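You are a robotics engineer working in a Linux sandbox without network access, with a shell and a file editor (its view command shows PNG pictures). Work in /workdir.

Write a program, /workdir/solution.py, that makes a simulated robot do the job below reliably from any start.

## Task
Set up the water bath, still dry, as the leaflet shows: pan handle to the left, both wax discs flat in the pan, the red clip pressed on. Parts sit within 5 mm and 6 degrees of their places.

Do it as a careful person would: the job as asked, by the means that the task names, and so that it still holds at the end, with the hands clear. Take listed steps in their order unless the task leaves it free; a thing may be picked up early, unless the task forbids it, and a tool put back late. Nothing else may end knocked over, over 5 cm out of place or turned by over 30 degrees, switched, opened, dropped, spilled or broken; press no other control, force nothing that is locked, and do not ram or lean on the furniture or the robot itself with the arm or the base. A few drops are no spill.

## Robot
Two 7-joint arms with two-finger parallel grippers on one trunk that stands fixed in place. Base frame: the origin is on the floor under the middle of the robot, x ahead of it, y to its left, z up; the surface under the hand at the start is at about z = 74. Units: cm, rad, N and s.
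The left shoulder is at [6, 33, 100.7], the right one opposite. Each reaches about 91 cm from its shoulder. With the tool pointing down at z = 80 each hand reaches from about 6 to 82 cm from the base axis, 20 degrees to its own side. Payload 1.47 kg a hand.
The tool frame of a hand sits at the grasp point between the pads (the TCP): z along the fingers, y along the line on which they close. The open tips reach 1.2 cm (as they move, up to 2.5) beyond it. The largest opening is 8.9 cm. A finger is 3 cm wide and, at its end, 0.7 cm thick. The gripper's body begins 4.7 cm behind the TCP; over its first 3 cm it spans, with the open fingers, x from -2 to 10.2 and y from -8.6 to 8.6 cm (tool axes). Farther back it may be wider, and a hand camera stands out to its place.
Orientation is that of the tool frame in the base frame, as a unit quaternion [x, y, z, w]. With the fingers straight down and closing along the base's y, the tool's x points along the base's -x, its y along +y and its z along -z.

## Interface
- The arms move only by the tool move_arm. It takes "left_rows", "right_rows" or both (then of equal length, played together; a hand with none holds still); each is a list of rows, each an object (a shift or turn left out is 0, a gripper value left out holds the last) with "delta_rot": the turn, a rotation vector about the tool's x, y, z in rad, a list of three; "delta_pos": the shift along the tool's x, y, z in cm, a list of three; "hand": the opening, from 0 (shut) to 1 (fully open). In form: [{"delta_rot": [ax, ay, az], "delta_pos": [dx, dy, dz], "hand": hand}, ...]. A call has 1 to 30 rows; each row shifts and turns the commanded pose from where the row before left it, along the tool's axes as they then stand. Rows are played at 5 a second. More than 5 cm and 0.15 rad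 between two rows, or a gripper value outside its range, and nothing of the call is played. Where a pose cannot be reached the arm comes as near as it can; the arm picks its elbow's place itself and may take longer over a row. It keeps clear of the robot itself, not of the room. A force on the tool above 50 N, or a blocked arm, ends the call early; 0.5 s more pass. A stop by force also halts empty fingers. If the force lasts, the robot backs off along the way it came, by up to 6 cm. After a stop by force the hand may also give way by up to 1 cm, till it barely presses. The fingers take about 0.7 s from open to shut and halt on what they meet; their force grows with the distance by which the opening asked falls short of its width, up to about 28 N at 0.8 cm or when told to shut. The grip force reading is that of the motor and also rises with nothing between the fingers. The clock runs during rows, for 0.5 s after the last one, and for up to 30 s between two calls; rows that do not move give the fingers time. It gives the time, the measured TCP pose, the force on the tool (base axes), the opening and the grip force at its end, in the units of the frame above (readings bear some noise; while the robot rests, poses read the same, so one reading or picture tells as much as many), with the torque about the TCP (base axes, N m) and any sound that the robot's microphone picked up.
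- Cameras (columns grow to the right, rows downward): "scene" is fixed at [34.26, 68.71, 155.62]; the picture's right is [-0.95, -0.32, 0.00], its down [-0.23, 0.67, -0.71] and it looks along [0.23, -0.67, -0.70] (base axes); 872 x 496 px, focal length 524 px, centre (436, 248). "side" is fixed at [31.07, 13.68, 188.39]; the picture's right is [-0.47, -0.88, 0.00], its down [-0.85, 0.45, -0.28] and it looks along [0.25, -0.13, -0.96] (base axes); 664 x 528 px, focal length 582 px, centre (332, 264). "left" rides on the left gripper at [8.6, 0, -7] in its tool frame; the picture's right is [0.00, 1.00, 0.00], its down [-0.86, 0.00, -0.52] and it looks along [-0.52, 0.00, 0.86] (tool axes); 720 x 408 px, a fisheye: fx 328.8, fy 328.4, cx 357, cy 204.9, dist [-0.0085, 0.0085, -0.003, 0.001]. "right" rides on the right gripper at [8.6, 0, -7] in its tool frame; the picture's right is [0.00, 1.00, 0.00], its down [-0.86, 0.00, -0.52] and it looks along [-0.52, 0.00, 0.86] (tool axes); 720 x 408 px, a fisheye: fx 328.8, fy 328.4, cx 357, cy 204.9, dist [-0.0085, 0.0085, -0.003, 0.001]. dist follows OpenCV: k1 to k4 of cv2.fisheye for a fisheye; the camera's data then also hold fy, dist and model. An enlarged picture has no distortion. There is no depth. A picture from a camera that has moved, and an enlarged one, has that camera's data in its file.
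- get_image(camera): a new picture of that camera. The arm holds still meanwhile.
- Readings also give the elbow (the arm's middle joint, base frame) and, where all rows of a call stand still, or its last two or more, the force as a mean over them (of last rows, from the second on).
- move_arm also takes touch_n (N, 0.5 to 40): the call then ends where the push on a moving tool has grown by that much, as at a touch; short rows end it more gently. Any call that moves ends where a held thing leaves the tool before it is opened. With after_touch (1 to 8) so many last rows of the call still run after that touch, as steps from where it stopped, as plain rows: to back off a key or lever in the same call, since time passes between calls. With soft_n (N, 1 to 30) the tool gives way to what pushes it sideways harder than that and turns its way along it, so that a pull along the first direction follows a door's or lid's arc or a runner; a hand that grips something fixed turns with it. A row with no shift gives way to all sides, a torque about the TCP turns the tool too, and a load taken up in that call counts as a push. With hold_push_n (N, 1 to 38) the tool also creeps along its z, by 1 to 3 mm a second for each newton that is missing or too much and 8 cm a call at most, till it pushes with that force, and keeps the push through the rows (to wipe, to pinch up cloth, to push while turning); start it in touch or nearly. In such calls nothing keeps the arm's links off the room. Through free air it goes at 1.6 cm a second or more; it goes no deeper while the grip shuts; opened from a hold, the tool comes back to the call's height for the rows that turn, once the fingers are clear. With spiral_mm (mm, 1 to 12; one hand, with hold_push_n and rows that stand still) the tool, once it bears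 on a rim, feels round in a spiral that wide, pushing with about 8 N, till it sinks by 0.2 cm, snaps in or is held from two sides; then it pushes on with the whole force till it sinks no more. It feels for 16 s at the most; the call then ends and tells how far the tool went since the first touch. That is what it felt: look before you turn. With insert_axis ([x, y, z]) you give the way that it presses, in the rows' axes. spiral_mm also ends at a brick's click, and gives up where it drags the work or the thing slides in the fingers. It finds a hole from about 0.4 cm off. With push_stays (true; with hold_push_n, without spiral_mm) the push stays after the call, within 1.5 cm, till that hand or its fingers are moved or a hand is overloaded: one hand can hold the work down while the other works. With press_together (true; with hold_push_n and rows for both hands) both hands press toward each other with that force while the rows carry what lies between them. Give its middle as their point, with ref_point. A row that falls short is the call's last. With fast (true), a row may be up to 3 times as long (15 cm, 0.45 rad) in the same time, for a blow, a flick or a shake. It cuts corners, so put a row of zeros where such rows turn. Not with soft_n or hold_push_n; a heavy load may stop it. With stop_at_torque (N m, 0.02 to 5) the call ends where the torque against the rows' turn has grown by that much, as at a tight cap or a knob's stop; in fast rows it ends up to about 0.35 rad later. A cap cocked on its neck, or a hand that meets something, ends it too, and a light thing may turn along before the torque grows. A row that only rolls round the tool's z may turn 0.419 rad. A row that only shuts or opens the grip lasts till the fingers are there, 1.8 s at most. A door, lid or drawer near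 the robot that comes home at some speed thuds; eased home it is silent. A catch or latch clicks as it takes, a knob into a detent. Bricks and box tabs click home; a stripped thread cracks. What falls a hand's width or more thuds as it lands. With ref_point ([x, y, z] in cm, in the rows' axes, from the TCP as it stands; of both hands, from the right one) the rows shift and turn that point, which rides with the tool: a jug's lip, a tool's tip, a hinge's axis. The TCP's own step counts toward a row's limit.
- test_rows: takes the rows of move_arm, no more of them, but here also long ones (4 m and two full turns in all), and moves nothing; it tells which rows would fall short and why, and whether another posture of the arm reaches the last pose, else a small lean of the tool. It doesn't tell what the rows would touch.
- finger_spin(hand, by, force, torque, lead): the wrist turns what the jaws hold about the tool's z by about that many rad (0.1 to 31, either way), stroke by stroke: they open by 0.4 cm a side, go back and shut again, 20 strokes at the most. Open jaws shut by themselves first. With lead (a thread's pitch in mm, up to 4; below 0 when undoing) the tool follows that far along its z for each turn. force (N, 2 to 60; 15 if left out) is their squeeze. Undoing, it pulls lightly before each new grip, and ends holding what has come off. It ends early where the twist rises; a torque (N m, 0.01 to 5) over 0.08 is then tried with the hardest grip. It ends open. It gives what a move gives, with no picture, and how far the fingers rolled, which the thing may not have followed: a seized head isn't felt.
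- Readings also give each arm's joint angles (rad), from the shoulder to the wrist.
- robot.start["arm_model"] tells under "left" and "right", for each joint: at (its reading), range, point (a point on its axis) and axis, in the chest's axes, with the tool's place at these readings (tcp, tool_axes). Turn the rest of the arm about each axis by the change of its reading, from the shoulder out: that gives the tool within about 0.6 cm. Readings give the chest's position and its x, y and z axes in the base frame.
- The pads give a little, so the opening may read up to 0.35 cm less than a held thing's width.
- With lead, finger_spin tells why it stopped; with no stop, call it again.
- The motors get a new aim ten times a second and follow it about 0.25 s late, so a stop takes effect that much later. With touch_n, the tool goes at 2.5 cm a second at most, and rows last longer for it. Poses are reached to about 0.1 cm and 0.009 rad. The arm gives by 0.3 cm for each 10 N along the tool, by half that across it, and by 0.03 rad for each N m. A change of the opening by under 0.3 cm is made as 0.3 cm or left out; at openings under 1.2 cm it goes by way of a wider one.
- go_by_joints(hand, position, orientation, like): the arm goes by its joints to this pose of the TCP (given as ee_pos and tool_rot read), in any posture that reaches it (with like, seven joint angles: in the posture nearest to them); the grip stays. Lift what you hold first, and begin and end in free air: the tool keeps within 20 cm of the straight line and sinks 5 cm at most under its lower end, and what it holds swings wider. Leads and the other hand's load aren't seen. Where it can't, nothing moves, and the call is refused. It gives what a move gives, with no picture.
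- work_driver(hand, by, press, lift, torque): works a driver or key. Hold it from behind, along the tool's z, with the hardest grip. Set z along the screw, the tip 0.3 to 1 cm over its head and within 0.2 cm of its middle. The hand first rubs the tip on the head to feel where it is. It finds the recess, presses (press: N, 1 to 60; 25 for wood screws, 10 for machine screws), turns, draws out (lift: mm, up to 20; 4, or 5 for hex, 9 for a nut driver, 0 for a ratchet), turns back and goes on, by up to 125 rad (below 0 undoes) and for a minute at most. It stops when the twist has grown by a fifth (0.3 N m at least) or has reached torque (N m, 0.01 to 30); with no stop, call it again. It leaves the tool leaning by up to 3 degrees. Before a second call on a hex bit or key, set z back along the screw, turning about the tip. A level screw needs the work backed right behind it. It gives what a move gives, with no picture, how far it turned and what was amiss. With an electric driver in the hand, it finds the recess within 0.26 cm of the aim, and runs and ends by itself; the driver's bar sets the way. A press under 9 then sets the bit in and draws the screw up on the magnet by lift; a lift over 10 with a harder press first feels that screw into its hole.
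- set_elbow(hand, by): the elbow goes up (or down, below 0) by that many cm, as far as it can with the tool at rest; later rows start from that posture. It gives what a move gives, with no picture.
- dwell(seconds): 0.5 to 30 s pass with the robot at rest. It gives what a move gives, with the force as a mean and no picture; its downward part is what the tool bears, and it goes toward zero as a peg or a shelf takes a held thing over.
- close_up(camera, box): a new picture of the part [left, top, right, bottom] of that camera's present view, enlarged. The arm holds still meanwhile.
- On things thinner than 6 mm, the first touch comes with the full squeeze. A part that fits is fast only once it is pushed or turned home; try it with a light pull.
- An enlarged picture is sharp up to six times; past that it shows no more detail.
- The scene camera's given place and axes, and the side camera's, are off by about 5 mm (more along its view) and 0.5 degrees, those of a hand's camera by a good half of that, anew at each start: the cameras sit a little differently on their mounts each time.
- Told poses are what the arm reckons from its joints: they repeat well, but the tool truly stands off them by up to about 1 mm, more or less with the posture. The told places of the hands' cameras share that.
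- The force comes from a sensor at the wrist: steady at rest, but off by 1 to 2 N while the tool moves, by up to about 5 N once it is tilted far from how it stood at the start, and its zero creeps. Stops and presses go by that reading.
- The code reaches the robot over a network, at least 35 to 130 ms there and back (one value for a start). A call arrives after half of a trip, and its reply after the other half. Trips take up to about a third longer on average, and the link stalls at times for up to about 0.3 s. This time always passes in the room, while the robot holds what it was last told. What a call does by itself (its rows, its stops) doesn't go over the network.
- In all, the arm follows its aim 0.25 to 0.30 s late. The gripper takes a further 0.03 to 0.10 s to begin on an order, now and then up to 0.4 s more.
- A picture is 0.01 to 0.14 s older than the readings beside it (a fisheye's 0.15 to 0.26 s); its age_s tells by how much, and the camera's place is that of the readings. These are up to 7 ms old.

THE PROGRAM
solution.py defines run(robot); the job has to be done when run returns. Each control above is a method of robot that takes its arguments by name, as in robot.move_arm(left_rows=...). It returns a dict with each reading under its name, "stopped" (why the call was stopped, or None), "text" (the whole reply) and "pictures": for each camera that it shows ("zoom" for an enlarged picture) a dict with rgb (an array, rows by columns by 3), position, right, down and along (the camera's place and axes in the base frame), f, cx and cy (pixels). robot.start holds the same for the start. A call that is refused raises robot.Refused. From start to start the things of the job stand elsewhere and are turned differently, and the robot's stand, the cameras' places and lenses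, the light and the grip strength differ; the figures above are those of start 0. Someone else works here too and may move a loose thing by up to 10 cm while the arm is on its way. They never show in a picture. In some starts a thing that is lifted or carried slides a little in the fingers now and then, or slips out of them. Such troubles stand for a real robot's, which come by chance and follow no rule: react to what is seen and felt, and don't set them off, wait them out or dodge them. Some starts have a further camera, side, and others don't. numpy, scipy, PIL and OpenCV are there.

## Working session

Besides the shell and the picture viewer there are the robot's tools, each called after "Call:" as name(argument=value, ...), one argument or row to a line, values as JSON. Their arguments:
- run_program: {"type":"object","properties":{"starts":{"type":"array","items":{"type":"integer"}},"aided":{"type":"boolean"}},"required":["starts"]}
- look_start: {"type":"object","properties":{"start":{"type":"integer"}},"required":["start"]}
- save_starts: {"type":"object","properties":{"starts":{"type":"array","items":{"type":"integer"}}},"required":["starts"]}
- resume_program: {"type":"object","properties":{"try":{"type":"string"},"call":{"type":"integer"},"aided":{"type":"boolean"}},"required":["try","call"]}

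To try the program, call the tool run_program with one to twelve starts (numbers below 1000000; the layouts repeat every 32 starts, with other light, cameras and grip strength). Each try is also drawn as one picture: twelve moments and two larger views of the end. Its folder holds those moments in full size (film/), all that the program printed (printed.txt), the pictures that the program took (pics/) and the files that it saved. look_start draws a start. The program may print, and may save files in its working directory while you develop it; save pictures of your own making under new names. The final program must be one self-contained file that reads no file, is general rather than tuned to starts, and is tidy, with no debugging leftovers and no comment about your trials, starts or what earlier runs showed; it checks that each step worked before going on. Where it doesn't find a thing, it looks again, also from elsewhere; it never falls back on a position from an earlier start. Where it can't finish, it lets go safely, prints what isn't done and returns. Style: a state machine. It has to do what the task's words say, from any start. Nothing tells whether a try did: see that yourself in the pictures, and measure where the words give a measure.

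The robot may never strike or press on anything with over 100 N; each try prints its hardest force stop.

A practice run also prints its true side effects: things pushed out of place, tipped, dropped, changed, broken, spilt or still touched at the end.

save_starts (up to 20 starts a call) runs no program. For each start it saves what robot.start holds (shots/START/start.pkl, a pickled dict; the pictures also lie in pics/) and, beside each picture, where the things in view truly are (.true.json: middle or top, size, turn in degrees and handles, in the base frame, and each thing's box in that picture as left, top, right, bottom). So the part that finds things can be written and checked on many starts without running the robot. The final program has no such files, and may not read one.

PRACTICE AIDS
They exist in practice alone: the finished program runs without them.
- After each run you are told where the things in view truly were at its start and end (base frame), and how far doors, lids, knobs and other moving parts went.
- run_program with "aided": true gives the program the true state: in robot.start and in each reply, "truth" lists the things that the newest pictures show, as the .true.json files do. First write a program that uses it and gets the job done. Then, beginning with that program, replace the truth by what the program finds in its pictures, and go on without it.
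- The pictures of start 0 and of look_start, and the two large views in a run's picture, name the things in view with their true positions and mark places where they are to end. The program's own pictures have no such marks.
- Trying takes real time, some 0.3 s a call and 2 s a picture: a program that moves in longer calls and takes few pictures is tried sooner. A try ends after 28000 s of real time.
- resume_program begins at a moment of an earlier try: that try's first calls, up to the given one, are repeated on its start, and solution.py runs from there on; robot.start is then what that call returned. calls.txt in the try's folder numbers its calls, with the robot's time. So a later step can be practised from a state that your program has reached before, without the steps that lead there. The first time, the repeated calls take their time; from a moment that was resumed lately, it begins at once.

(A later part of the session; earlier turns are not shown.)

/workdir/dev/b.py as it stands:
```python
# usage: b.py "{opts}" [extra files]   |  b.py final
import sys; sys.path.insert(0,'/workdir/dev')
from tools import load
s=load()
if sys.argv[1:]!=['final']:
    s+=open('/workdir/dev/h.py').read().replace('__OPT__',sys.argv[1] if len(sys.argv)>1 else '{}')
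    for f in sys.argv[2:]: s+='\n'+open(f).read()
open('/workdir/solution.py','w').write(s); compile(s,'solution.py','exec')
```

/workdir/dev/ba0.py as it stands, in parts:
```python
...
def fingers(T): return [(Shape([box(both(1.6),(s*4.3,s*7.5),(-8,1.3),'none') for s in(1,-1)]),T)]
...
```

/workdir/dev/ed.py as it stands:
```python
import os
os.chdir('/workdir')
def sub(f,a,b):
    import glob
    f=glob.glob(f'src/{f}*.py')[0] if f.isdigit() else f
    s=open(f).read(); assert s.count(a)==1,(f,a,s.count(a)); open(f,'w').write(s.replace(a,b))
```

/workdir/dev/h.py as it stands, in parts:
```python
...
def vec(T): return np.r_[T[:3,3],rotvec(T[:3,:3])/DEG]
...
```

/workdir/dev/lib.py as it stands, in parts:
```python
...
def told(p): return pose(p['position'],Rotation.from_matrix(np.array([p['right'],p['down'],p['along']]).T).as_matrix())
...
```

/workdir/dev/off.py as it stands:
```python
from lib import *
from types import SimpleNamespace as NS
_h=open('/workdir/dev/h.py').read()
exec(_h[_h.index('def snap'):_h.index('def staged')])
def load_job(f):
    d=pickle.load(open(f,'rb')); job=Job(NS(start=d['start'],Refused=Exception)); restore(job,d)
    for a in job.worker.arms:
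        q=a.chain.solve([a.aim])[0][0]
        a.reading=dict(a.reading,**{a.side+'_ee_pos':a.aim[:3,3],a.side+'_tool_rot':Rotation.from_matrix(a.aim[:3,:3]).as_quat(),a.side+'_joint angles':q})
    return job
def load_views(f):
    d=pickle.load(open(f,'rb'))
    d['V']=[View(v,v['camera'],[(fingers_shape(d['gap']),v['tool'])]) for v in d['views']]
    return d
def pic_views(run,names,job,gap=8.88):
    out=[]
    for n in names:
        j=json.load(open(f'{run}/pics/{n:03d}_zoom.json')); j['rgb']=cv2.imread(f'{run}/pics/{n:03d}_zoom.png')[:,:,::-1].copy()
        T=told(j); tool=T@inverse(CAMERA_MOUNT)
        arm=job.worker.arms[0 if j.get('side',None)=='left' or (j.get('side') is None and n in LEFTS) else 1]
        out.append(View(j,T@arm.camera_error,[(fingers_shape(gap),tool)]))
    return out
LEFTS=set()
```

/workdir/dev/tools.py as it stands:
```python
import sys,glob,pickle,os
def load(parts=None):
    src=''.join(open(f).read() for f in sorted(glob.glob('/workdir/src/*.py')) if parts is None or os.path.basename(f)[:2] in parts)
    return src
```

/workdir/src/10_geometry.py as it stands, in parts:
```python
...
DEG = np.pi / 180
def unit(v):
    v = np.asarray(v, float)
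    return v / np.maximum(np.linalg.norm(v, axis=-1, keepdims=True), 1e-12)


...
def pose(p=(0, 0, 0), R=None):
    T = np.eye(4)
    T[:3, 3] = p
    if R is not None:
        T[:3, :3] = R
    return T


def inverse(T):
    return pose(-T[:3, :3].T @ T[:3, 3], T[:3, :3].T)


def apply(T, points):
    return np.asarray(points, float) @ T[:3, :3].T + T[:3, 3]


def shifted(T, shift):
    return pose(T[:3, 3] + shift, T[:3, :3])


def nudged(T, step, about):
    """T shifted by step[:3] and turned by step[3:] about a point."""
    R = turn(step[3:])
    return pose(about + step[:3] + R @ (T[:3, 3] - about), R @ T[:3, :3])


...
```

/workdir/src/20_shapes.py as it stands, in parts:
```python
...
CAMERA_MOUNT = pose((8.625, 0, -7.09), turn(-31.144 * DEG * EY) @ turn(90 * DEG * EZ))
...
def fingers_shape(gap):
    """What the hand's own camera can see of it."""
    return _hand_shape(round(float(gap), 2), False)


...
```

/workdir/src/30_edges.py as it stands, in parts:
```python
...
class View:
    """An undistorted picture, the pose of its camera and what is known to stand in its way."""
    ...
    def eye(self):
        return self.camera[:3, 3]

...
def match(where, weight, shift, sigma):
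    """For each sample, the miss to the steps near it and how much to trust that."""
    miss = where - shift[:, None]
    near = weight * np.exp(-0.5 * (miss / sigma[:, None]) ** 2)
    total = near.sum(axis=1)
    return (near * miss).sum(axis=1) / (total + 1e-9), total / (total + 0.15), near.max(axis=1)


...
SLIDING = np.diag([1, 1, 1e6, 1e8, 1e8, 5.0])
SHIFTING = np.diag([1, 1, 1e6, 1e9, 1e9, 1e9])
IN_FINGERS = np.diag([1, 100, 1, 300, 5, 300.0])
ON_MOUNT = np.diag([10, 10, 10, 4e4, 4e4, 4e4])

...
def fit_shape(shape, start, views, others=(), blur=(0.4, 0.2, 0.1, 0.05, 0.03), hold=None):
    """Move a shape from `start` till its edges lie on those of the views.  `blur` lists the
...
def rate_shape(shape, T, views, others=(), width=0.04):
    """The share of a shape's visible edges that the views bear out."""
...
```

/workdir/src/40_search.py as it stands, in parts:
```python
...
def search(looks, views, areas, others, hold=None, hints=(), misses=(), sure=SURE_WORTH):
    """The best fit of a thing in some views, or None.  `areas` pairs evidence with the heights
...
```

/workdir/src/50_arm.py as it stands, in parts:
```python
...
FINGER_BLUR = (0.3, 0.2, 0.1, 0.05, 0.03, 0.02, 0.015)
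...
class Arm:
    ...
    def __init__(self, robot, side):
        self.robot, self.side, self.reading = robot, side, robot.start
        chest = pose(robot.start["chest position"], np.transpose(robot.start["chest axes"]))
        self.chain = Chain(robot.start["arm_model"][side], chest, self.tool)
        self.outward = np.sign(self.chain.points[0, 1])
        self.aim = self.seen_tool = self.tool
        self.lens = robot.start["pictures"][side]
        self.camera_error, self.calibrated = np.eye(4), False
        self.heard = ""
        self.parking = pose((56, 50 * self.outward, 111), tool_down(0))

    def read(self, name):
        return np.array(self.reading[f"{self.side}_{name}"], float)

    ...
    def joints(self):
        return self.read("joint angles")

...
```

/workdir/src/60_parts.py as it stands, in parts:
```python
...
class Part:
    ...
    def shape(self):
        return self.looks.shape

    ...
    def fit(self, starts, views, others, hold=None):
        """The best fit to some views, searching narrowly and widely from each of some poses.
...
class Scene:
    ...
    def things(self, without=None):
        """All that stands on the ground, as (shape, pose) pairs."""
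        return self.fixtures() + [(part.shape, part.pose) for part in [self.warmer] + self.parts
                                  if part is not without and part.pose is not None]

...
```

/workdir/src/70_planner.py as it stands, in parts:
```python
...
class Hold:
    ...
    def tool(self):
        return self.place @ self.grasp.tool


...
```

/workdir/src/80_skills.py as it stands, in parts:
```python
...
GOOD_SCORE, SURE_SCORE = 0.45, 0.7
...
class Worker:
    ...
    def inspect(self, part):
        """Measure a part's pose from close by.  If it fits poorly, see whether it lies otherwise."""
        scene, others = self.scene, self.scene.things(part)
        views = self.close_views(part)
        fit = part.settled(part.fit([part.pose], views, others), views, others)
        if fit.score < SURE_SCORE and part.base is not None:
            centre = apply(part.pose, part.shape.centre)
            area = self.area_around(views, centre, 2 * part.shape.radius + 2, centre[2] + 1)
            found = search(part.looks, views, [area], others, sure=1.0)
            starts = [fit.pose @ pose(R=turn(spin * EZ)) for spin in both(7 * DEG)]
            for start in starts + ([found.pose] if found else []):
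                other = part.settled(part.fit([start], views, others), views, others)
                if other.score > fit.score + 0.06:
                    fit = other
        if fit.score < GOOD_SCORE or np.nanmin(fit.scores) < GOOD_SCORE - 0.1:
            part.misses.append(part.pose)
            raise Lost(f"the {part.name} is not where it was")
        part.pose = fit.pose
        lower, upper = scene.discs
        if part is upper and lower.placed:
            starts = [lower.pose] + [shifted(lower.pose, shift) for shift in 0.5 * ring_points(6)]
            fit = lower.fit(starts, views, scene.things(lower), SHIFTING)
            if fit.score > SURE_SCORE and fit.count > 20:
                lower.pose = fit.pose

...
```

View /workdir/tmp/a.png

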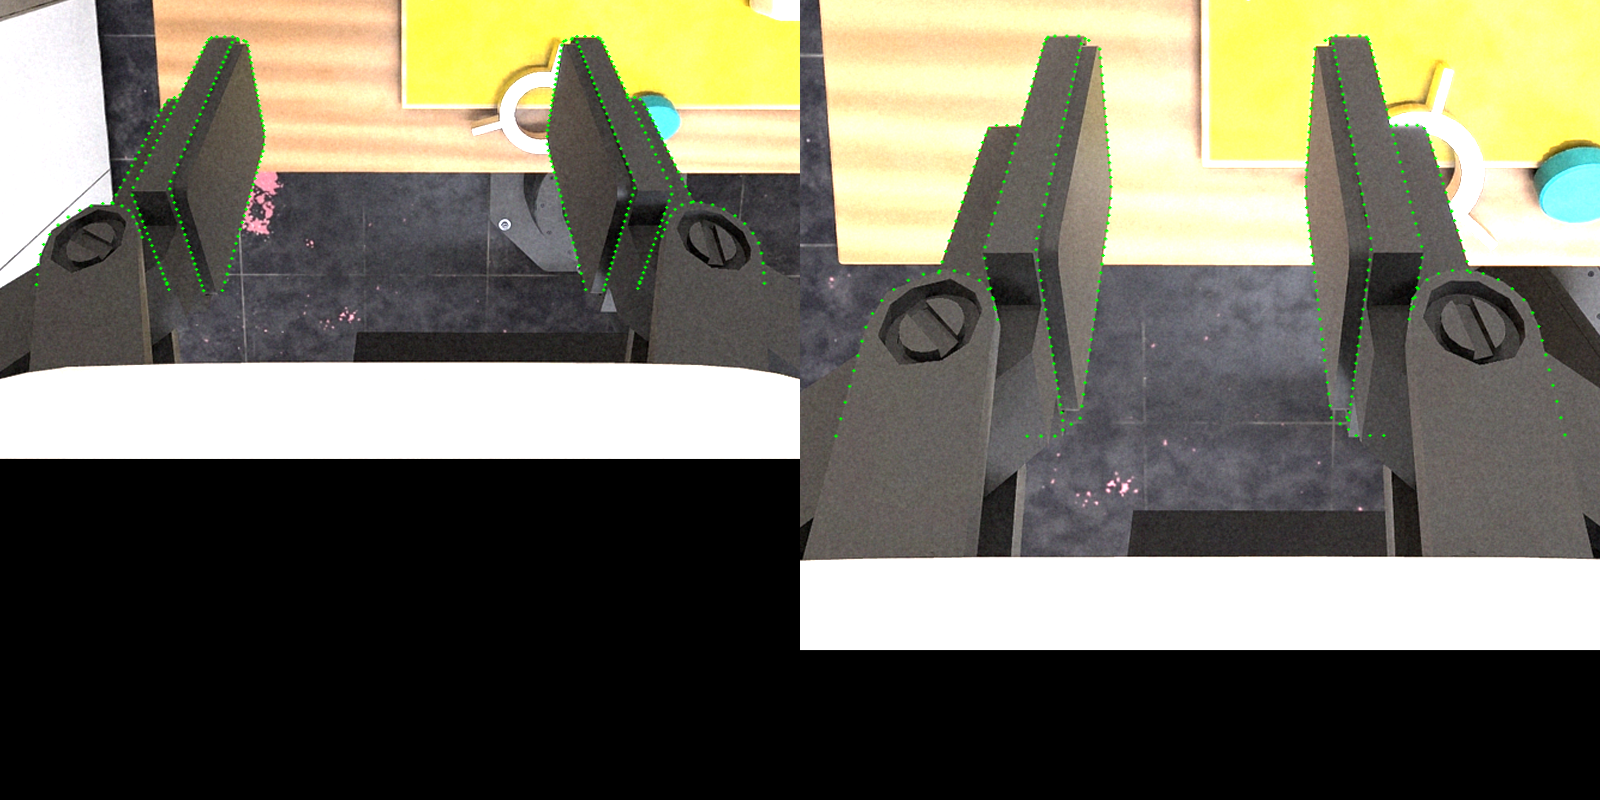

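```bash
cd /workdir && cat > dev/cal5.py <<'E'
import sys,glob,re; sys.path.insert(0,'/workdir/dev')
from off import *
import subprocess
txt=subprocess.run('python3 dev/cal3.py',shell=True,capture_output=True,text=True).stdout
DL={(m[0],m[1]):np.array(m[3].split(),float) for m in re.findall(r'(\S+) ([lr]) (\d+) delta \[(.*?)\]',txt) if int(m[2])>5}
rows=[]
for run in sorted({k[0] for k in DL}):
    R='runs/'+run
    J={int(l.split()[0]):l.split() for l in open(R+'/joints.txt') if l[0]!=' '}
    calls=[int(l.split()[0]) for l in open(R+'/calls.txt') if 'close_up' in l]
    pics=sorted(glob.glob(R+'/pics/*_zoom.json'),key=lambda s:int(s.split('/')[-1].split('_')[0]))
    st=sorted(glob.glob(R+'/s*_REVIEW.pkl'))[0]; job=load_job(st)
    for side,arm in zip('lr',job.worker.arms):
        if (run,side) not in DL: continue
        ref=vec(arm.camera_error)[3:]+DL[run,side]; res={k:[] for k in(4e4,1e4,2e3)}
        for c,p in list(zip(calls,pics))[:10]:
            last=J[max(k for k in J if k<c)]; gap=float(last[19])
            if last[1][0]!=side or gap>7: continue
            j=json.load(open(p)); j['rgb']=cv2.imread(p[:-4]+'png')[:,:,::-1].copy()
            T=told(j); tool=T@inverse(CAMERA_MOUNT); v=View(j,T); fingers=fingers_shape(gap)
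            f0=fit_shape(fingers,T@inverse(arm.camera_error)@inverse(T)@tool,[v],blur=FINGER_BLUR[3:],hold=ON_MOUNT)
            start=shifted(tool,apply(f0.pose,fingers.centre)-apply(tool,fingers.centre))
            for k in res:
                f=fit_shape(fingers,start,[v],blur=FINGER_BLUR[2:],hold=np.diag([10,10,10,k,k,k]))
                res[k].append(vec(inverse(T)@tool@inverse(f.pose)@T)[3:])
        rows.append(np.r_[ref[:2],np.ravel([np.mean(res[k],0)[:2] for k in res])]); print(run,side,rows[-1].round(2))
a=np.array(rows)
print('ref sd',a[:,:2].std(0),'mean',a[:,:2].mean(0))
for i in range(3): d=a[:,2+2*i:4+2*i]-a[:,:2]; print(i,d.mean(0),d.std(0),np.abs(d).max(0))
E
python3 dev/cal5.py
```

```text
045_start100 l [ 0.19 -0.13  0.11 -0.11  0.15 -0.11  0.17 -0.12]
045_start100 r [ 0.25 -0.13  0.14 -0.14  0.19 -0.16  0.22 -0.16]
045_start101 l [ 0.18 -0.09  0.13 -0.08  0.19 -0.09  0.21 -0.09]
045_start101 r [-0.01 -0.03 -0.01  0.   -0.01 -0.   -0.01 -0.  ]
045_start102 l [0.22 0.23 0.17 0.2  0.24 0.24 0.26 0.26]
045_start103 l [0.19 0.21 0.14 0.16 0.2  0.18 0.23 0.19]
045_start103 r [0.34 0.1  0.13 0.05 0.18 0.05 0.2  0.05]
045_start81 l [ 0.33 -0.01  0.21 -0.05  0.29 -0.06  0.32 -0.06]
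045_start81 r [ 0.29 -0.02  0.14 -0.06  0.19 -0.06  0.21 -0.07]
045_start82 l [ 0.1  -0.12  0.12 -0.1   0.18 -0.11  0.21 -0.12]
045_start82 r [0.01 0.13 0.01 0.07 0.02 0.07 0.01 0.07]
045_start83 l [ 0.18 -0.13  0.11 -0.1   0.17 -0.11  0.2  -0.12]
045_start83 r [-0.02 -0.27  0.04 -0.18  0.07 -0.21  0.08 -0.22]
045_start84 l [ 0.19 -0.09  0.12 -0.08  0.16 -0.09  0.17 -0.09]
045_start96 l [ 0.08  0.03  0.08 -0.03  0.12 -0.03  0.13 -0.03]
045_start96 r [-0.15  0.02 -0.15  0.   -0.2  -0.   -0.23 -0.01]
045_start97 l [ 0.21 -0.26  0.18 -0.23  0.25 -0.27  0.28 -0.28]
045_start98 l [-0.05 -0.04 -0.03 -0.05 -0.04 -0.05 -0.04 -0.06]
045_start98 r [-0.22 -0.07  0.01 -0.06  0.02 -0.08  0.03 -0.09]
045_start99 l [ 0.   -0.27 -0.02 -0.24 -0.03 -0.27 -0.03 -0.28]
045_start99 r [0.19 0.23 0.18 0.18 0.25 0.22 0.28 0.23]
046_start104 l [ 0.17 -0.03  0.14 -0.01  0.19 -0.01  0.21 -0.02]
046_start104 r [ 0.29 -0.01  0.2  -0.03  0.29 -0.04  0.33 -0.04]
046_start105 l [ 0.   -0.3   0.07 -0.18  0.1  -0.19  0.12 -0.2 ]
046_start105 r [0.23 0.07 0.2  0.14 0.28 0.16 0.31 0.17]
046_start106 l [-0.   -0.03  0.01  0.03  0.01  0.03  0.02  0.02]
046_start106 r [-0.01 -0.29 -0.05 -0.21 -0.06 -0.24 -0.07 -0.25]
046_start107 l [-0.11  0.01 -0.07  0.06 -0.11  0.08 -0.12  0.08]
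046_start107 r [ 0.1  -0.23  0.03 -0.2   0.04 -0.21  0.04 -0.22]
046_start108 l [ 0.1  -0.08 -0.   -0.07 -0.   -0.08 -0.   -0.08]
046_start108 r [ 0.04  0.08 -0.01 -0.03 -0.01 -0.02 -0.01 -0.01]
046_start109 l [0.16 0.02 0.09 0.02 0.13 0.02 0.15 0.03]
046_start109 r [0.22 0.04 0.06 0.02 0.09 0.02 0.1  0.02]
046_start110 l [-0.47  0.13 -0.03  0.16 -0.04  0.18 -0.04  0.19]
046_start110 r [ 0.37 -0.14  0.21 -0.12  0.28 -0.13  0.31 -0.13]
046_start111 l [0.21 0.16 0.23 0.15 0.33 0.17 0.36 0.18]
046_start111 r [0.23 0.08 0.2  0.07 0.29 0.08 0.33 0.09]
046_start112 l [0.25 0.24 0.14 0.18 0.19 0.19 0.21 0.19]
046_start112 r [ 0.3  -0.28  0.16 -0.21  0.23 -0.24  0.25 -0.25]
046_start128 l [-0.24 -0.09 -0.11 -0.14 -0.16 -0.15 -0.18 -0.15]
046_start128 r [ 0.06 -0.29  0.11 -0.29  0.15 -0.33  0.16 -0.34]
046_start129 l [ 0.36 -0.24  0.26 -0.13  0.36 -0.14  0.4  -0.14]
046_start130 l [ 0.08 -0.15  0.08 -0.11  0.13 -0.14  0.15 -0.15]
ref sd [0.174 0.154] mean [ 0.113 -0.047]
0 [-0.025  0.007] [0.108 0.049] [0.448 0.123]
1 [0.01  0.002] [0.098 0.045] [0.437 0.109]
2 [ 0.025 -0.   ] [0.098 0.045] [0.432 0.103]
```

```bash
cd /workdir && python3 - <<'E'
import sys; sys.path.insert(0,'dev')
from ed import sub
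sub('30',"ON_MOUNT = np.diag([10, 10, 10, 4e4, 4e4, 4e4])","ON_MOUNT = np.diag([10, 10, 10, 2e4, 2e4, 2e4])")
sub('30',"SHIFTING = np.diag(","UNTURNED = np.diag([1, 1, 1, 1e9, 1e9, 1e9])\nSHIFTING = np.diag(")
sub('50',"""        self.camera_error, self.calibrated = np.eye(4), False
""","""        self.camera_error, self.calibrated = np.eye(4), False
        self.camera_doubt = (0.2 * DEG) ** 2 * np.eye(3)
""")
s=open('src/50_arm.py').read().rstrip('\n')+'''

    def reconcile(self, views, points):
        """Two views have put one thing at two points.  Turn the camera about the fingers, where it
        is known best, so that such views agree better (a step of a Kalman filter)."""
        fingers = inverse(CAMERA_MOUNT)[:3, 3]
        first, second = (np.cross(view.camera[:3, :3].T, point - apply(view.camera, fingers)).T
                         for view, point in zip(views, points))
        rates, sights = first - second, unit([point - view.eye for view, point in zip(views, points)])
        noise = 0.07 ** 2 * np.eye(3) + 0.1 ** 2 * sights.T @ sights
        gain = self.camera_doubt @ rates.T @ np.linalg.inv(rates @ self.camera_doubt @ rates.T + noise)
        self.camera_doubt = self.camera_doubt - gain @ rates @ self.camera_doubt
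        step = np.concatenate([np.zeros(3), gain @ (points[1] - points[0])])
        self.camera_error = self.camera_error @ nudged(np.eye(4), step, fingers)
'''
open('src/50_arm.py','w').write(s)
sub('80',"""        part.pose = fit.pose
        lower, upper = scene.discs
""","""        part.pose = fit.pose
        singles = [part.fit([part.pose], [view], others, UNTURNED) for view in views]
        if len(views) == 2 and all(one.score > SURE_SCORE - 0.1 and one.count > 100 for one in singles):
            self.arm.reconcile(views, [apply(one.pose, part.shape.centre) for one in singles])
        lower, upper = scene.discs
""")
E
cat > dev/cal6.py <<'E'
# replay the inspections of a run with the running camera correction
import sys,glob,re; sys.path.insert(0,'/workdir/dev')
from off import *
for run in sys.argv[1:]:
    run='/workdir/runs/'+run
    calls=[int(l.split()[0]) for l in open(run+'/calls.txt') if 'close_up' in l]
    pics=sorted(glob.glob(run+'/pics/*_zoom.json'),key=lambda s:int(s.split('/')[-1].split('_')[0]))
    states=sorted((int(re.search(r'/s(\d+)_',f).group(1)),f) for f in glob.glob(run+'/s*_*.pkl') if re.search(r'/s(\d+)_',f))
    ARMS={}
    for l in open(run+'/dev.txt'):
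        m=re.match(r'\s+#(\d+) inspect (.*?) ([\d.]+) \[(.*?)\]',l)
        if not m or float(m.group(3))<0.5: continue
        n=int(m.group(1)); nxt=[f for k,f in states if k==n]
        if not nxt: continue
        job=load_job(nxt[0]); sc=job.scene; part=[p for p in [sc.warmer]+sc.parts if p.name==m.group(2)][0]; arm=job.worker.arm
        if part.pose is None or arm is None: continue
        first=arm.camera_error if arm.side not in ARMS else ARMS[arm.side][1]
        arm=ARMS.setdefault(arm.side,(arm,first))[0]; job.worker.arm=arm
        V=[]
        for i in [i for i,c in enumerate(calls) if c<=n][-2:]:
            j=json.load(open(pics[i])); j['rgb']=cv2.imread(pics[i][:-4]+'png')[:,:,::-1].copy(); T=told(j)
            V.append(View(j,T@arm.camera_error,[(fingers_shape(8.88),T@inverse(CAMERA_MOUNT))]))
        job.worker.close_views=lambda p:V; z0=part.pose[2,3]
        try: job.worker.inspect(part)
        except Trouble as e: print('!!',e)
        f=rate_shape(part.shape,part.pose,V,sc.things(part))
        print(n,arm.side[0],part.name[:6],'was',m.group(4),f'z {z0:.2f}','now',np.round(f.scores,2),f'z {part.pose[2,3]:.2f}','delta',vec(inverse(first)@arm.camera_error)[3:].round(2))
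E
python3 dev/cal6.py 046_start110 046_start112
```

```text
37 r warmer was 0.6  0.75 z 75.34 now [0.6  0.75] z 75.34 delta [ 0.19 -0.06 -0.01]
45 l lower  was 0.75 0.82 z 75.14 now [0.75 0.82] z 75.14 delta [-0.1   0.02  0.01]
84 l lower  was 0.78 0.81 z 75.12 now [0.81 0.83] z 75.15 delta [-0.17  0.03  0.02]
106 r clip was 0.82 0.87 z 75.38 now [0.83 0.89] z 75.34 delta [ 0.19 -0.07 -0.02]
130 l pot was 0.61 0.75 z 74.99 now [0.67 0.82] z 75.06 delta [-0.28  0.04  0.01]
163 l pot was 0.52 0.8  z 80.84 now [0.7  0.82] z 80.93 delta [-0.33  0.01  0.01]
186 l pot was 0.54 0.7  z 80.82 now [0.83 0.77] z 80.96 delta [-0.36 -0.01  0.01]
207 l pot was 0.83 0.54 z 80.88 now [0.87 0.74] z 80.97 delta [-0.39 -0.01  0.01]
213 l trivet was 0.75 0.72 z 75.09 now [0.83 0.83] z 75.26 delta [-0.39 -0.01  0.01]
243 l trivet was 0.57 0.69 z 81.27 now [0.79 0.86] z 81.47 delta [-0.41 -0.01  0.  ]
252 r collar was 0.63 0.82 z 75.38 now [0.77 0.92] z 75.31 delta [ 0.21 -0.07 -0.02]
309 l trivet was 0.62 0.65 z 81.28 now [0.79 0.78] z 81.46 delta [-0.43 -0.01  0.01]
317 l collar was 0.69 0.5  z 86.20 now [0.86 0.81] z 86.36 delta [-0.42 -0.01  0.01]
325 r pan was 0.71 0.78 z 75.39 now [0.78 0.78] z 75.29 delta [ 0.22 -0.07 -0.02]
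356 r pan was 0.8  0.77 z 83.12 now [0.75 0.74] z 83.26 delta [ 0.19 -0.05 -0.01]
386 l pan was 0.64 0.66 z 82.83 now [0.78 0.82] z 83.12 delta [-0.43 -0.01  0.01]
409 l collar was 0.73 0.45 z 86.30 now [0.83 0.88] z 86.33 delta [-0.43 -0.01  0.  ]
449 r pan was 0.75 0.76 z 83.16 now [0.71 0.71] z 83.27 delta [ 0.17 -0.02 -0.01]
456 r collar was 0.9  0.88 z 86.40 now [0.89 0.89] z 86.41 delta [ 0.17 -0.02 -0.01]
463 l lower  was 0.71 0.52 z 75.04 now [0.79 0.74] z 75.28 delta [-0.43 -0.01  0.  ]
489 l lower  was 0.68 0.85 z 83.15 now [0.94 0.95] z 83.39 delta [-0.43 -0.01  0.  ]
495 l upper  was 0.77 0.82 z 74.87 now [0.8  0.85] z 74.98 delta [-0.43 -0.01 -0.  ]
541 l lower  was 0.84 0.65 z 83.12 now [0.95 0.93] z 83.38 delta [-0.43 -0.01 -0.  ]
547 l upper  was 0.82 0.77 z 74.89 now [0.85 0.8 ] z 75.00 delta [-0.43 -0.01  0.  ]
578 r upper  was 0.84 0.81 z 85.15 now [0.84 0.83] z 85.15 delta [ 0.17 -0.02 -0.01]
614 l upper  was 0.84 0.83 z 85.20 now [0.86 0.75] z 85.18 delta [-0.43 -0.01  0.  ]
628 l upper  was 0.84 0.83 z 85.17 now [0.85 0.79] z 85.16 delta [-0.43 -0.01  0.  ]
642 l upper  was 0.81 0.84 z 85.18 now [0.82 0.83] z 85.16 delta [-0.43 -0.01  0.  ]
650 r clip was 0.83 0.82 z 75.36 now [0.84 0.83] z 75.33 delta [ 0.18 -0.02 -0.02]
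689 r clip was 0.89 0.85 z 91.90 now [0.89 0.86] z 91.90 delta [ 0.18 -0.02 -0.02]
733 r clip was 0.87 0.85 z 91.80 now [0.87 0.85] z 91.80 delta [ 0.18 -0.02 -0.02]
739 r thermo was 0.75 0.69 z 77.31 now [0.76 0.7 ] z 77.23 delta [ 0.18 -0.03 -0.02]
769 r thermo was 0.91 0.85 z 95.03 now [0.91 0.85] z 95.04 delta [ 0.18 -0.03 -0.02]
796 r thermo was 0.8  0.85 z 95.02 now [0.81 0.86] z 95.03 delta [ 0.18 -0.03 -0.02]
37 r warmer was 0.82 0.54 z 75.35 now [0.82 0.54] z 75.35 delta [ 0.19 -0.07 -0.01]
43 r thermo was 0.71 0.75 z 77.39 now [0.72 0.75] z 77.39 delta [ 0.2  -0.07 -0.01]
67 l pot was 0.86 0.71 z 75.30 now [0.86 0.71] z 75.30 delta [0.03 0.08 0.02]
102 l pot was 0.82 0.89 z 81.11 now [0.8 0.9] z 81.10 delta [0.05 0.06 0.01]
108 l trivet was 0.85 0.82 z 75.44 now [0.86 0.84] z 75.42 delta [0.06 0.06 0.01]
138 l trivet was 0.72 0.74 z 81.65 now [0.78 0.8 ] z 81.62 delta [0.06 0.07 0.02]
148 r collar was 0.76 0.88 z 75.41 now [0.72 0.79] z 75.33 delta [ 0.19 -0.03  0.  ]
180 r collar was 0.85 0.82 z 86.49 now [0.87 0.84] z 86.42 delta [ 0.17 -0.02  0.01]
186 r pan was 0.8  0.77 z 75.43 now [0.79 0.77] z 75.36 delta [ 0.16 -0.01  0.01]
217 r pan was 0.64 0.61 z 83.13 now [0.64 0.65] z 83.23 delta [ 0.15 -0.05  0.01]
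225 l lower  was 0.81 0.72 z 75.42 now [0.85 0.76] z 75.40 delta [0.08 0.07 0.02]
251 l lower  was 0.8  0.84 z 83.64 now [0.88 0.91] z 83.59 delta [0.1  0.07 0.02]
257 l upper  was 0.74 0.83 z 75.49 now [0.8  0.86] z 75.45 delta [0.12 0.07 0.02]
283 l upper  was 0.9  0.83 z 85.15 now [0.9  0.84] z 85.15 delta [0.12 0.07 0.02]
297 l upper  was 0.89 0.79 z 85.22 now [0.89 0.8 ] z 85.22 delta [0.12 0.07 0.02]
310 l upper  was 0.91 0.84 z 85.15 now [0.91 0.85] z 85.16 delta [0.12 0.07 0.02]
324 r clip was 0.84 0.8  z 75.51 now [0.84 0.8 ] z 75.42 delta [ 0.16 -0.05  0.01]
359 r clip was 0.84 0.86 z 92.06 now [0.85 0.87] z 92.01 delta [ 0.17 -0.05 -0.01]
405 r clip was 0.86 0.84 z 91.86 now [0.86 0.85] z 91.81 delta [ 0.16 -0.05 -0.  ]
411 r thermo was 0.72 0.74 z 77.34 now [0.68 0.72] z 77.29 delta [ 0.16 -0.04  0.01]
447 r thermo was 0.78 0.78 z 95.07 now [0.75 0.8 ] z 95.07 delta [ 0.16 -0.04  0.01]
474 r thermo was 0.81 0.84 z 95.06 now [0.8  0.84] z 95.06 delta [ 0.16 -0.04  0.01]
```

```bash
cd /workdir && python3 dev/b.py "{}" && cat dev/s.py
```

```text
# short digest of dev.txt:  s.py RUN [RUN..]
import sys,glob,re
for pat in sys.argv[1:]:
  for f in sorted(glob.glob(f'/workdir/runs/{pat}*/dev.txt'),key=lambda f:int(re.search(r'start(\d+)',f)[1])):
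    out=[]; name=''
    for l in open(f):
        l=l.rstrip()
        if l.startswith('#'):
            w=l.split(); name=' '.join(w[5:])[:5].strip()
            if w[4] in('RECOVER','ADJUST','NUDGE'): out.append(f'{w[0]}{w[4][:3]}')
        elif l.startswith('  err'):
            v=re.findall(r'\[([^\]]*)\]',l)[1].split(); out.append(f'{name}:{float(v[0]):.2f}/{float(v[1]):.1f}')
        elif l.startswith('  plan False'): out.append(f'via({name})')
        elif l.startswith('  !!'): out.append('!!'+l[5:].split(' [(')[0][:110])
        elif l.startswith('  leaf'):
            if 'leaf False' in l or 'False_' in l or not l.endswith('[]'): out.append('SURVEY?'+l[:13]+l[l.rindex('['):])
        elif l.startswith('  *'): out.append(l[3:])
        elif l.startswith('end'): out.append(l)
        elif 'Traceback' in l: out.append('CRASH')
    print(f.split('/')[-2],' '.join(out))
```

Call:
run_program(
  starts=[131,132,133,134,135,136,137,138,139,140,141,142],
)

```text
start 131: the program ran to its end; ended at 1047 s after 549 calls; force stops 0; side effects: none; picture: runs/056_start131/film.png
truly, at the start (base frame, cm): enamel pot middle [75.9, 37.0, 78.3], turned -147.0 degrees; trivet middle [50.0, 41.1, 76.1], turned 138.0 degrees; steam collar middle [69.2, -33.6, 76.7], turned -180.0 degrees; melting pan middle [49.4, -25.5, 80.4], turned 17.0 degrees; wax disc middle [52.3, 16.8, 76.1], turned -63.0 degrees; wax disc middle [72.1, 16.9, 76.1], turned -61.0 degrees; dial thermometer middle [48.8, 0.2, 77.2], turned 91.0 degrees; thermometer clip middle [54.8, -7.9, 76.4], turned 7.0 degrees; wax warmer middle [62.4, 3.0, 78.2], turned -90.0 degrees; yellow work board middle [62.0, 3.0, 76.9], turned -90.0 degrees
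truly, at the end (base frame, cm): enamel pot middle [62.9, 3.0, 84.1], turned -89.0 degrees; trivet middle [61.8, 3.7, 82.3], turned 150.0 degrees; steam collar middle [62.9, 3.2, 87.8], turned -89.0 degrees; melting pan middle [62.9, 8.0, 88.2], turned -89.0 degrees; wax disc middle [63.0, 3.0, 85.9], turned 53.0 degrees; wax disc middle [63.0, 3.1, 84.3], turned -55.0 degrees; dial thermometer middle [63.0, 0.4, 91.7], turned -28.0 degrees; thermometer clip middle [63.0, -0.6, 92.8], turned -89.0 degrees
pick: the lower wax disc is not where it was
The water bath is set up.

start 132: the program ran to its end; ended at 920 s after 509 calls; force stops 0; side effects: none; picture: runs/056_start132/film.png
truly, at the start (base frame, cm): enamel pot middle [69.5, 31.5, 78.3], turned 0.0 degrees; trivet middle [53.1, 41.1, 76.1], turned -146.0 degrees; steam collar middle [70.8, -30.4, 76.7], turned -38.0 degrees; melting pan middle [52.5, -22.2, 80.4], turned -90.0 degrees; wax disc middle [45.6, 20.1, 76.0], turned -88.0 degrees; wax disc middle [65.5, 16.7, 76.1], turned 35.0 degrees; dial thermometer middle [76.9, -1.3, 77.2], turned 168.0 degrees; thermometer clip middle [60.4, -11.2, 76.4], turned -66.0 degrees; wax warmer middle [62.4, 3.0, 78.2], turned -90.0 degrees; yellow work board middle [62.0, 3.0, 76.9], turned -90.0 degrees
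truly, at the end (base frame, cm): enamel pot middle [63.0, 3.1, 84.1], turned -90.0 degrees; trivet middle [61.8, 3.8, 82.3], turned 150.0 degrees; steam collar middle [63.1, 3.2, 87.8], turned 90.0 degrees; melting pan middle [63.2, 8.0, 88.2], turned -90.0 degrees; wax disc middle [62.9, 3.2, 85.9], turned 153.0 degrees; wax disc middle [63.0, 3.1, 84.3], turned 17.0 degrees; dial thermometer middle [63.2, 0.3, 91.7], turned -23.0 degrees; thermometer clip middle [63.1, -0.5, 92.8], turned -89.0 degrees
The water bath is set up.

start 133: the program ran to its end; ended at 849 s after 464 calls; force stops 0; side effects: none; picture: runs/056_start133/film.png
truly, at the start (base frame, cm): enamel pot middle [74.2, 39.9, 78.3], turned 16.0 degrees; trivet middle [46.6, 29.1, 76.1], turned -133.0 degrees; steam collar middle [69.0, -30.9, 76.7], turned -111.0 degrees; melting pan middle [52.5, -22.2, 80.4], turned -90.0 degrees; wax disc middle [51.3, 15.3, 76.1], turned -179.0 degrees; wax disc middle [72.2, 16.8, 76.1], turned -158.0 degrees; dial thermometer middle [63.5, 16.6, 77.2], turned 155.0 degrees; thermometer clip middle [54.8, -9.2, 76.4], turned -159.0 degrees; wax warmer middle [62.4, 3.0, 78.2], turned -90.0 degrees; yellow work board middle [62.0, 3.0, 76.9], turned -90.0 degrees
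truly, at the end (base frame, cm): enamel pot middle [63.1, 3.0, 84.1], turned -89.0 degrees; trivet middle [64.3, 3.7, 82.3], turned 30.0 degrees; steam collar middle [63.2, 3.0, 87.8], turned -89.0 degrees; melting pan middle [63.1, 7.8, 88.2], turned -89.0 degrees; wax disc middle [63.2, 2.9, 84.3], turned -132.0 degrees; wax disc middle [63.2, 2.9, 85.9], turned -66.0 degrees; dial thermometer middle [63.2, 0.0, 91.7], turned -31.0 degrees; thermometer clip middle [63.2, -0.8, 92.8], turned -90.0 degrees
The water bath is set up.

start 134: the program ran to its end; ended at 961 s after 488 calls; force stops 0; side effects: none; picture: runs/056_start134/film.png
truly, at the start (base frame, cm): enamel pot middle [79.1, 47.3, 78.3], turned 92.0 degrees; trivet middle [58.0, 51.2, 76.1], turned 125.0 degrees; steam collar middle [73.3, -19.9, 76.7], turned 69.0 degrees; melting pan middle [55.4, -20.7, 80.4], turned 77.0 degrees; wax disc middle [54.0, 19.2, 76.1], turned 93.0 degrees; wax disc middle [74.5, 25.4, 76.1], turned -129.0 degrees; dial thermometer middle [70.6, 1.0, 77.2], turned -117.0 degrees; thermometer clip middle [62.8, 0.1, 76.4], turned 152.0 degrees; wax warmer middle [67.4, 13.0, 78.2], turned -90.0 degrees; yellow work board middle [67.0, 13.0, 76.9], turned -90.0 degrees
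truly, at the end (base frame, cm): enamel pot middle [68.1, 13.0, 84.1], turned 91.0 degrees; trivet middle [66.9, 13.7, 82.3], turned 151.0 degrees; steam collar middle [68.1, 12.9, 87.8], turned 90.0 degrees; melting pan middle [68.2, 18.0, 88.2], turned -92.0 degrees; wax disc middle [68.2, 13.1, 85.9], turned -131.0 degrees; wax disc middle [68.1, 13.0, 84.3], turned 101.0 degrees; dial thermometer middle [67.9, 10.3, 91.7], turned 5.0 degrees; thermometer clip middle [67.9, 9.4, 92.8], turned -92.0 degrees
The water bath is set up.

start 135: the program ran to its end; ended at 1153 s after 613 calls; force stops 0; side effects: none; picture: runs/056_start135/film.png
truly, at the start (base frame, cm): enamel pot middle [72.2, 32.0, 78.3], turned -43.0 degrees; trivet middle [48.2, 29.5, 76.1], turned -40.0 degrees; steam collar middle [68.4, -35.4, 76.7], turned -10.0 degrees; melting pan middle [50.4, -32.2, 80.4], turned -92.0 degrees; wax disc middle [45.1, 6.5, 75.8], turned 38.0 degrees; wax disc middle [63.0, 12.5, 76.1], turned -90.0 degrees; dial thermometer middle [54.5, 13.3, 77.2], turned -84.0 degrees; thermometer clip middle [62.0, -14.5, 76.4], turned 88.0 degrees; wax warmer middle [62.4, -2.0, 78.2], turned -90.0 degrees; yellow work board middle [62.0, -2.0, 76.9], turned -90.0 degrees
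truly, at the end (base frame, cm): enamel pot middle [63.1, -2.0, 84.1], turned -91.0 degrees; trivet middle [61.9, -1.3, 82.3], turned 150.0 degrees; steam collar middle [63.1, -1.9, 87.8], turned 89.0 degrees; melting pan middle [63.3, 2.7, 88.2], turned -92.0 degrees; wax disc middle [63.1, -2.0, 85.9], turned -134.0 degrees; wax disc middle [62.8, -2.1, 84.3], turned -32.0 degrees; dial thermometer middle [63.0, -4.9, 91.7], turned 172.0 degrees; thermometer clip middle [63.0, -5.8, 92.8], turned -92.0 degrees
adjust: the collar is not where it was
adjust: the collar is not where it was
adjust: the collar is not where it was
The water bath is set up.

start 136: the program ran to its end; ended at 1079 s after 584 calls; force stops 0; side effects: none; picture: runs/056_start136/film.png
truly, at the start (base frame, cm): enamel pot middle [71.5, 37.6, 78.3], turned 65.0 degrees; trivet middle [49.2, 40.6, 76.1], turned 27.0 degrees; steam collar middle [69.0, -25.5, 76.7], turned -90.0 degrees; melting pan middle [52.5, -22.2, 80.4], turned -90.0 degrees; wax disc middle [56.4, 18.1, 76.1], turned -5.0 degrees; wax disc middle [68.9, 15.9, 76.1], turned -173.0 degrees; dial thermometer middle [49.6, -7.7, 77.2], turned 105.0 degrees; thermometer clip middle [77.4, -9.0, 76.4], turned 92.0 degrees; wax warmer middle [62.4, 3.0, 78.2], turned -90.0 degrees; yellow work board middle [62.0, 3.0, 76.9], turned -90.0 degrees
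truly, at the end (base frame, cm): enamel pot middle [63.0, 3.0, 84.1], turned 89.0 degrees; trivet middle [64.2, 3.7, 82.3], turned 29.0 degrees; steam collar middle [63.0, 3.2, 87.8], turned -90.0 degrees; melting pan middle [63.1, 8.0, 88.2], turned -90.0 degrees; wax disc middle [62.9, 3.2, 84.3], turned 7.0 degrees; wax disc middle [62.9, 3.2, 85.9], turned 159.0 degrees; dial thermometer middle [63.1, 0.3, 91.7], turned -84.0 degrees; thermometer clip middle [63.0, -0.5, 92.8], turned -91.0 degrees
pick: the thermometer is not where it was
carry: the left arm stopped in row 7 (left hand): the held thing left the tool; the commanded pose is now the measured one
The water bath is set up.

start 137: the program ran to its end; ended at 922 s after 491 calls; force stops 0; side effects: none; picture: runs/056_start137/film.png
truly, at the start (base frame, cm): enamel pot middle [71.9, 36.7, 78.3], turned 48.0 degrees; trivet middle [49.2, 20.9, 76.1], turned 119.0 degrees; steam collar middle [72.0, -30.2, 76.7], turned -179.0 degrees; melting pan middle [52.3, -18.1, 80.4], turned 114.0 degrees; wax disc middle [62.3, 18.0, 76.1], turned -110.0 degrees; wax disc middle [72.5, 19.6, 76.1], turned -72.0 degrees; dial thermometer middle [48.7, -2.5, 77.2], turned 123.0 degrees; thermometer clip middle [64.5, -10.6, 76.9], turned -90.0 degrees; wax warmer middle [62.4, 3.0, 78.2], turned -90.0 degrees; yellow work board middle [62.0, 3.0, 76.9], turned -90.0 degrees
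truly, at the end (base frame, cm): enamel pot middle [63.2, 3.0, 84.1], turned 90.0 degrees; trivet middle [62.0, 3.6, 82.3], turned 150.0 degrees; steam collar middle [63.1, 3.0, 87.8], turned -90.0 degrees; melting pan middle [63.2, 7.7, 88.2], turned -91.0 degrees; wax disc middle [63.1, 2.9, 84.3], turned 175.0 degrees; wax disc middle [63.0, 2.9, 85.9], turned -59.0 degrees; dial thermometer middle [63.2, 0.0, 91.7], turned -179.0 degrees; thermometer clip middle [63.1, -0.9, 92.8], turned -92.0 degrees
The water bath is set up.

start 138: the program ran to its end; ended at 923 s after 477 calls; force stops 0; side effects: none; picture: runs/056_start138/film.png
truly, at the start (base frame, cm): enamel pot middle [67.5, 37.5, 78.3], turned -14.0 degrees; trivet middle [49.3, 37.4, 76.1], turned 42.0 degrees; steam collar middle [72.1, -32.7, 76.7], turned 131.0 degrees; melting pan middle [54.6, -41.6, 77.6], turned 94.0 degrees; wax disc middle [51.6, 18.2, 76.1], turned 100.0 degrees; wax disc middle [67.2, 18.2, 76.1], turned 160.0 degrees; dial thermometer middle [51.4, -9.7, 77.2], turned 23.0 degrees; thermometer clip middle [61.3, -8.9, 76.4], turned -88.0 degrees; wax warmer middle [62.4, 3.0, 78.2], turned -90.0 degrees; yellow work board middle [62.0, 3.0, 76.9], turned -90.0 degrees
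truly, at the end (base frame, cm): enamel pot middle [62.9, 3.0, 84.1], turned 90.0 degrees; trivet middle [62.9, 1.6, 82.3], turned -90.0 degrees; steam collar middle [63.0, 3.0, 87.8], turned -90.0 degrees; melting pan middle [62.9, 7.7, 88.2], turned -90.0 degrees; wax disc middle [63.0, 2.8, 84.3], turned -63.0 degrees; wax disc middle [62.9, 3.0, 85.9], turned 11.0 degrees; dial thermometer middle [63.0, 0.0, 91.7], turned 176.0 degrees; thermometer clip middle [62.9, -0.9, 92.8], turned -90.0 degrees
The water bath is set up.

start 139: the program ran to its end; ended at 1058 s after 560 calls; force stops 0; side effects: none; picture: runs/056_start139/film.png
truly, at the start (base frame, cm): enamel pot middle [71.1, 35.4, 78.3], turned -90.0 degrees; trivet middle [49.2, 24.1, 76.1], turned -84.0 degrees; steam collar middle [72.3, -28.4, 76.7], turned -176.0 degrees; melting pan middle [51.3, -32.7, 80.4], turned -49.0 degrees; wax disc middle [48.8, 8.3, 76.1], turned 102.0 degrees; wax disc middle [63.0, 17.5, 76.1], turned -90.0 degrees; dial thermometer middle [74.8, -2.0, 77.2], turned -142.0 degrees; thermometer clip middle [64.6, -9.1, 76.4], turned 179.0 degrees; wax warmer middle [62.4, 3.0, 78.2], turned -90.0 degrees; yellow work board middle [62.0, 3.0, 76.9], turned -90.0 degrees
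truly, at the end (base frame, cm): enamel pot middle [63.1, 3.1, 84.1], turned -90.0 degrees; trivet middle [63.1, 1.8, 82.3], turned -90.0 degrees; steam collar middle [63.1, 3.2, 87.8], turned -90.0 degrees; melting pan middle [63.1, 8.1, 88.2], turned -91.0 degrees; wax disc middle [63.2, 3.1, 84.3], turned 73.0 degrees; wax disc middle [63.2, 3.2, 85.9], turned -133.0 degrees; dial thermometer middle [63.0, 0.4, 91.7], turned -42.0 degrees; thermometer clip middle [63.0, -0.4, 92.8], turned -91.0 degrees
pick: the fingers missed the lower wax disc
The water bath is set up.

start 140: the program ran to its end; ended at 1022 s after 540 calls; force stops 0; side effects: none; picture: runs/056_start140/film.png
truly, at the start (base frame, cm): enamel pot middle [65.3, 34.9, 78.3], turned -151.0 degrees; trivet middle [44.1, 30.1, 75.7], turned 139.0 degrees; steam collar middle [71.5, -37.5, 76.7], turned 7.0 degrees; melting pan middle [51.6, -30.8, 80.4], turned -58.0 degrees; wax disc middle [51.5, 9.5, 76.1], turned 92.0 degrees; wax disc middle [63.0, 12.5, 76.1], turned -90.0 degrees; dial thermometer middle [73.1, -17.4, 77.2], turned 102.0 degrees; thermometer clip middle [60.9, -16.1, 76.4], turned -127.0 degrees; wax warmer middle [62.4, -2.0, 78.2], turned -90.0 degrees; yellow work board middle [62.0, -2.0, 76.9], turned -90.0 degrees
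truly, at the end (base frame, cm): enamel pot middle [63.1, -2.0, 84.1], turned -90.0 degrees; trivet middle [64.2, -1.2, 82.3], turned 30.0 degrees; steam collar middle [63.1, -1.9, 87.8], turned 91.0 degrees; melting pan middle [63.2, 3.0, 88.2], turned -90.0 degrees; wax disc middle [63.0, -1.9, 84.3], turned -42.0 degrees; wax disc middle [63.1, -1.9, 85.9], turned -51.0 degrees; dial thermometer middle [63.2, -4.6, 91.7], turned 142.0 degrees; thermometer clip middle [63.2, -5.5, 92.8], turned -90.0 degrees
pick: the upper wax disc is not where it was
The water bath is set up.

start 141: the program ran to its end; ended at 1233 s after 641 calls; force stops 0; side effects: none; picture: runs/056_start141/film.png
truly, at the start (base frame, cm): enamel pot middle [74.7, 33.2, 78.3], turned -158.0 degrees; trivet middle [54.5, 25.5, 76.1], turned -94.0 degrees; steam collar middle [73.5, -33.6, 76.7], turned 77.0 degrees; melting pan middle [56.3, -37.9, 80.4], turned 97.0 degrees; wax disc middle [58.5, 12.5, 76.1], turned -90.0 degrees; wax disc middle [78.8, 12.7, 76.1], turned 86.0 degrees; dial thermometer middle [70.5, -19.0, 77.2], turned 143.0 degrees; thermometer clip middle [64.2, -13.1, 76.4], turned -7.0 degrees; wax warmer middle [67.4, -2.0, 78.2], turned -90.0 degrees; yellow work board middle [67.0, -2.0, 76.9], turned -90.0 degrees
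truly, at the end (base frame, cm): enamel pot middle [68.1, -2.0, 84.1], turned 90.0 degrees; trivet middle [66.9, -1.4, 82.3], turned 150.0 degrees; steam collar middle [68.0, -2.1, 87.8], turned 89.0 degrees; melting pan middle [68.2, 2.8, 88.2], turned -90.0 degrees; wax disc middle [68.3, -1.9, 84.3], turned -120.0 degrees; wax disc middle [68.2, -2.1, 85.9], turned -126.0 degrees; dial thermometer middle [68.1, -4.8, 91.7], turned -140.0 degrees; thermometer clip middle [68.1, -5.7, 92.8], turned -90.0 degrees
pick: the thermometer is not where it was
review: the collar is not where it was
review: the collar is not where it was
The water bath is set up.

start 142: the program ran to its end; ended at 881 s after 467 calls; force stops 0; side effects: none; picture: runs/056_start142/film.png
truly, at the start (base frame, cm): enamel pot middle [69.5, 31.5, 78.3], turned 0.0 degrees; trivet middle [45.9, 29.6, 76.1], turned 106.0 degrees; steam collar middle [69.3, -33.9, 76.7], turned -155.0 degrees; melting pan middle [52.5, -22.2, 80.4], turned -90.0 degrees; wax disc middle [45.2, 18.3, 75.8], turned 159.0 degrees; wax disc middle [63.0, 17.5, 76.1], turned -90.0 degrees; dial thermometer middle [53.1, -8.5, 77.2], turned 12.0 degrees; thermometer clip middle [61.4, -9.9, 76.4], turned -110.0 degrees; wax warmer middle [62.4, 3.0, 78.2], turned -90.0 degrees; yellow work board middle [62.0, 3.0, 76.9], turned -90.0 degrees
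truly, at the end (base frame, cm): enamel pot middle [63.0, 3.0, 84.1], turned -90.0 degrees; trivet middle [61.8, 3.7, 82.3], turned 150.0 degrees; steam collar middle [63.1, 2.9, 87.8], turned -89.0 degrees; melting pan middle [63.1, 7.8, 88.2], turned -90.0 degrees; wax disc middle [63.3, 3.0, 85.9], turned 30.0 degrees; wax disc middle [63.1, 3.0, 84.3], turned 76.0 degrees; dial thermometer middle [63.2, 0.1, 91.7], turned -157.0 degrees; thermometer clip middle [63.1, -0.7, 92.8], turned -91.0 degrees
The water bath is set up.
```

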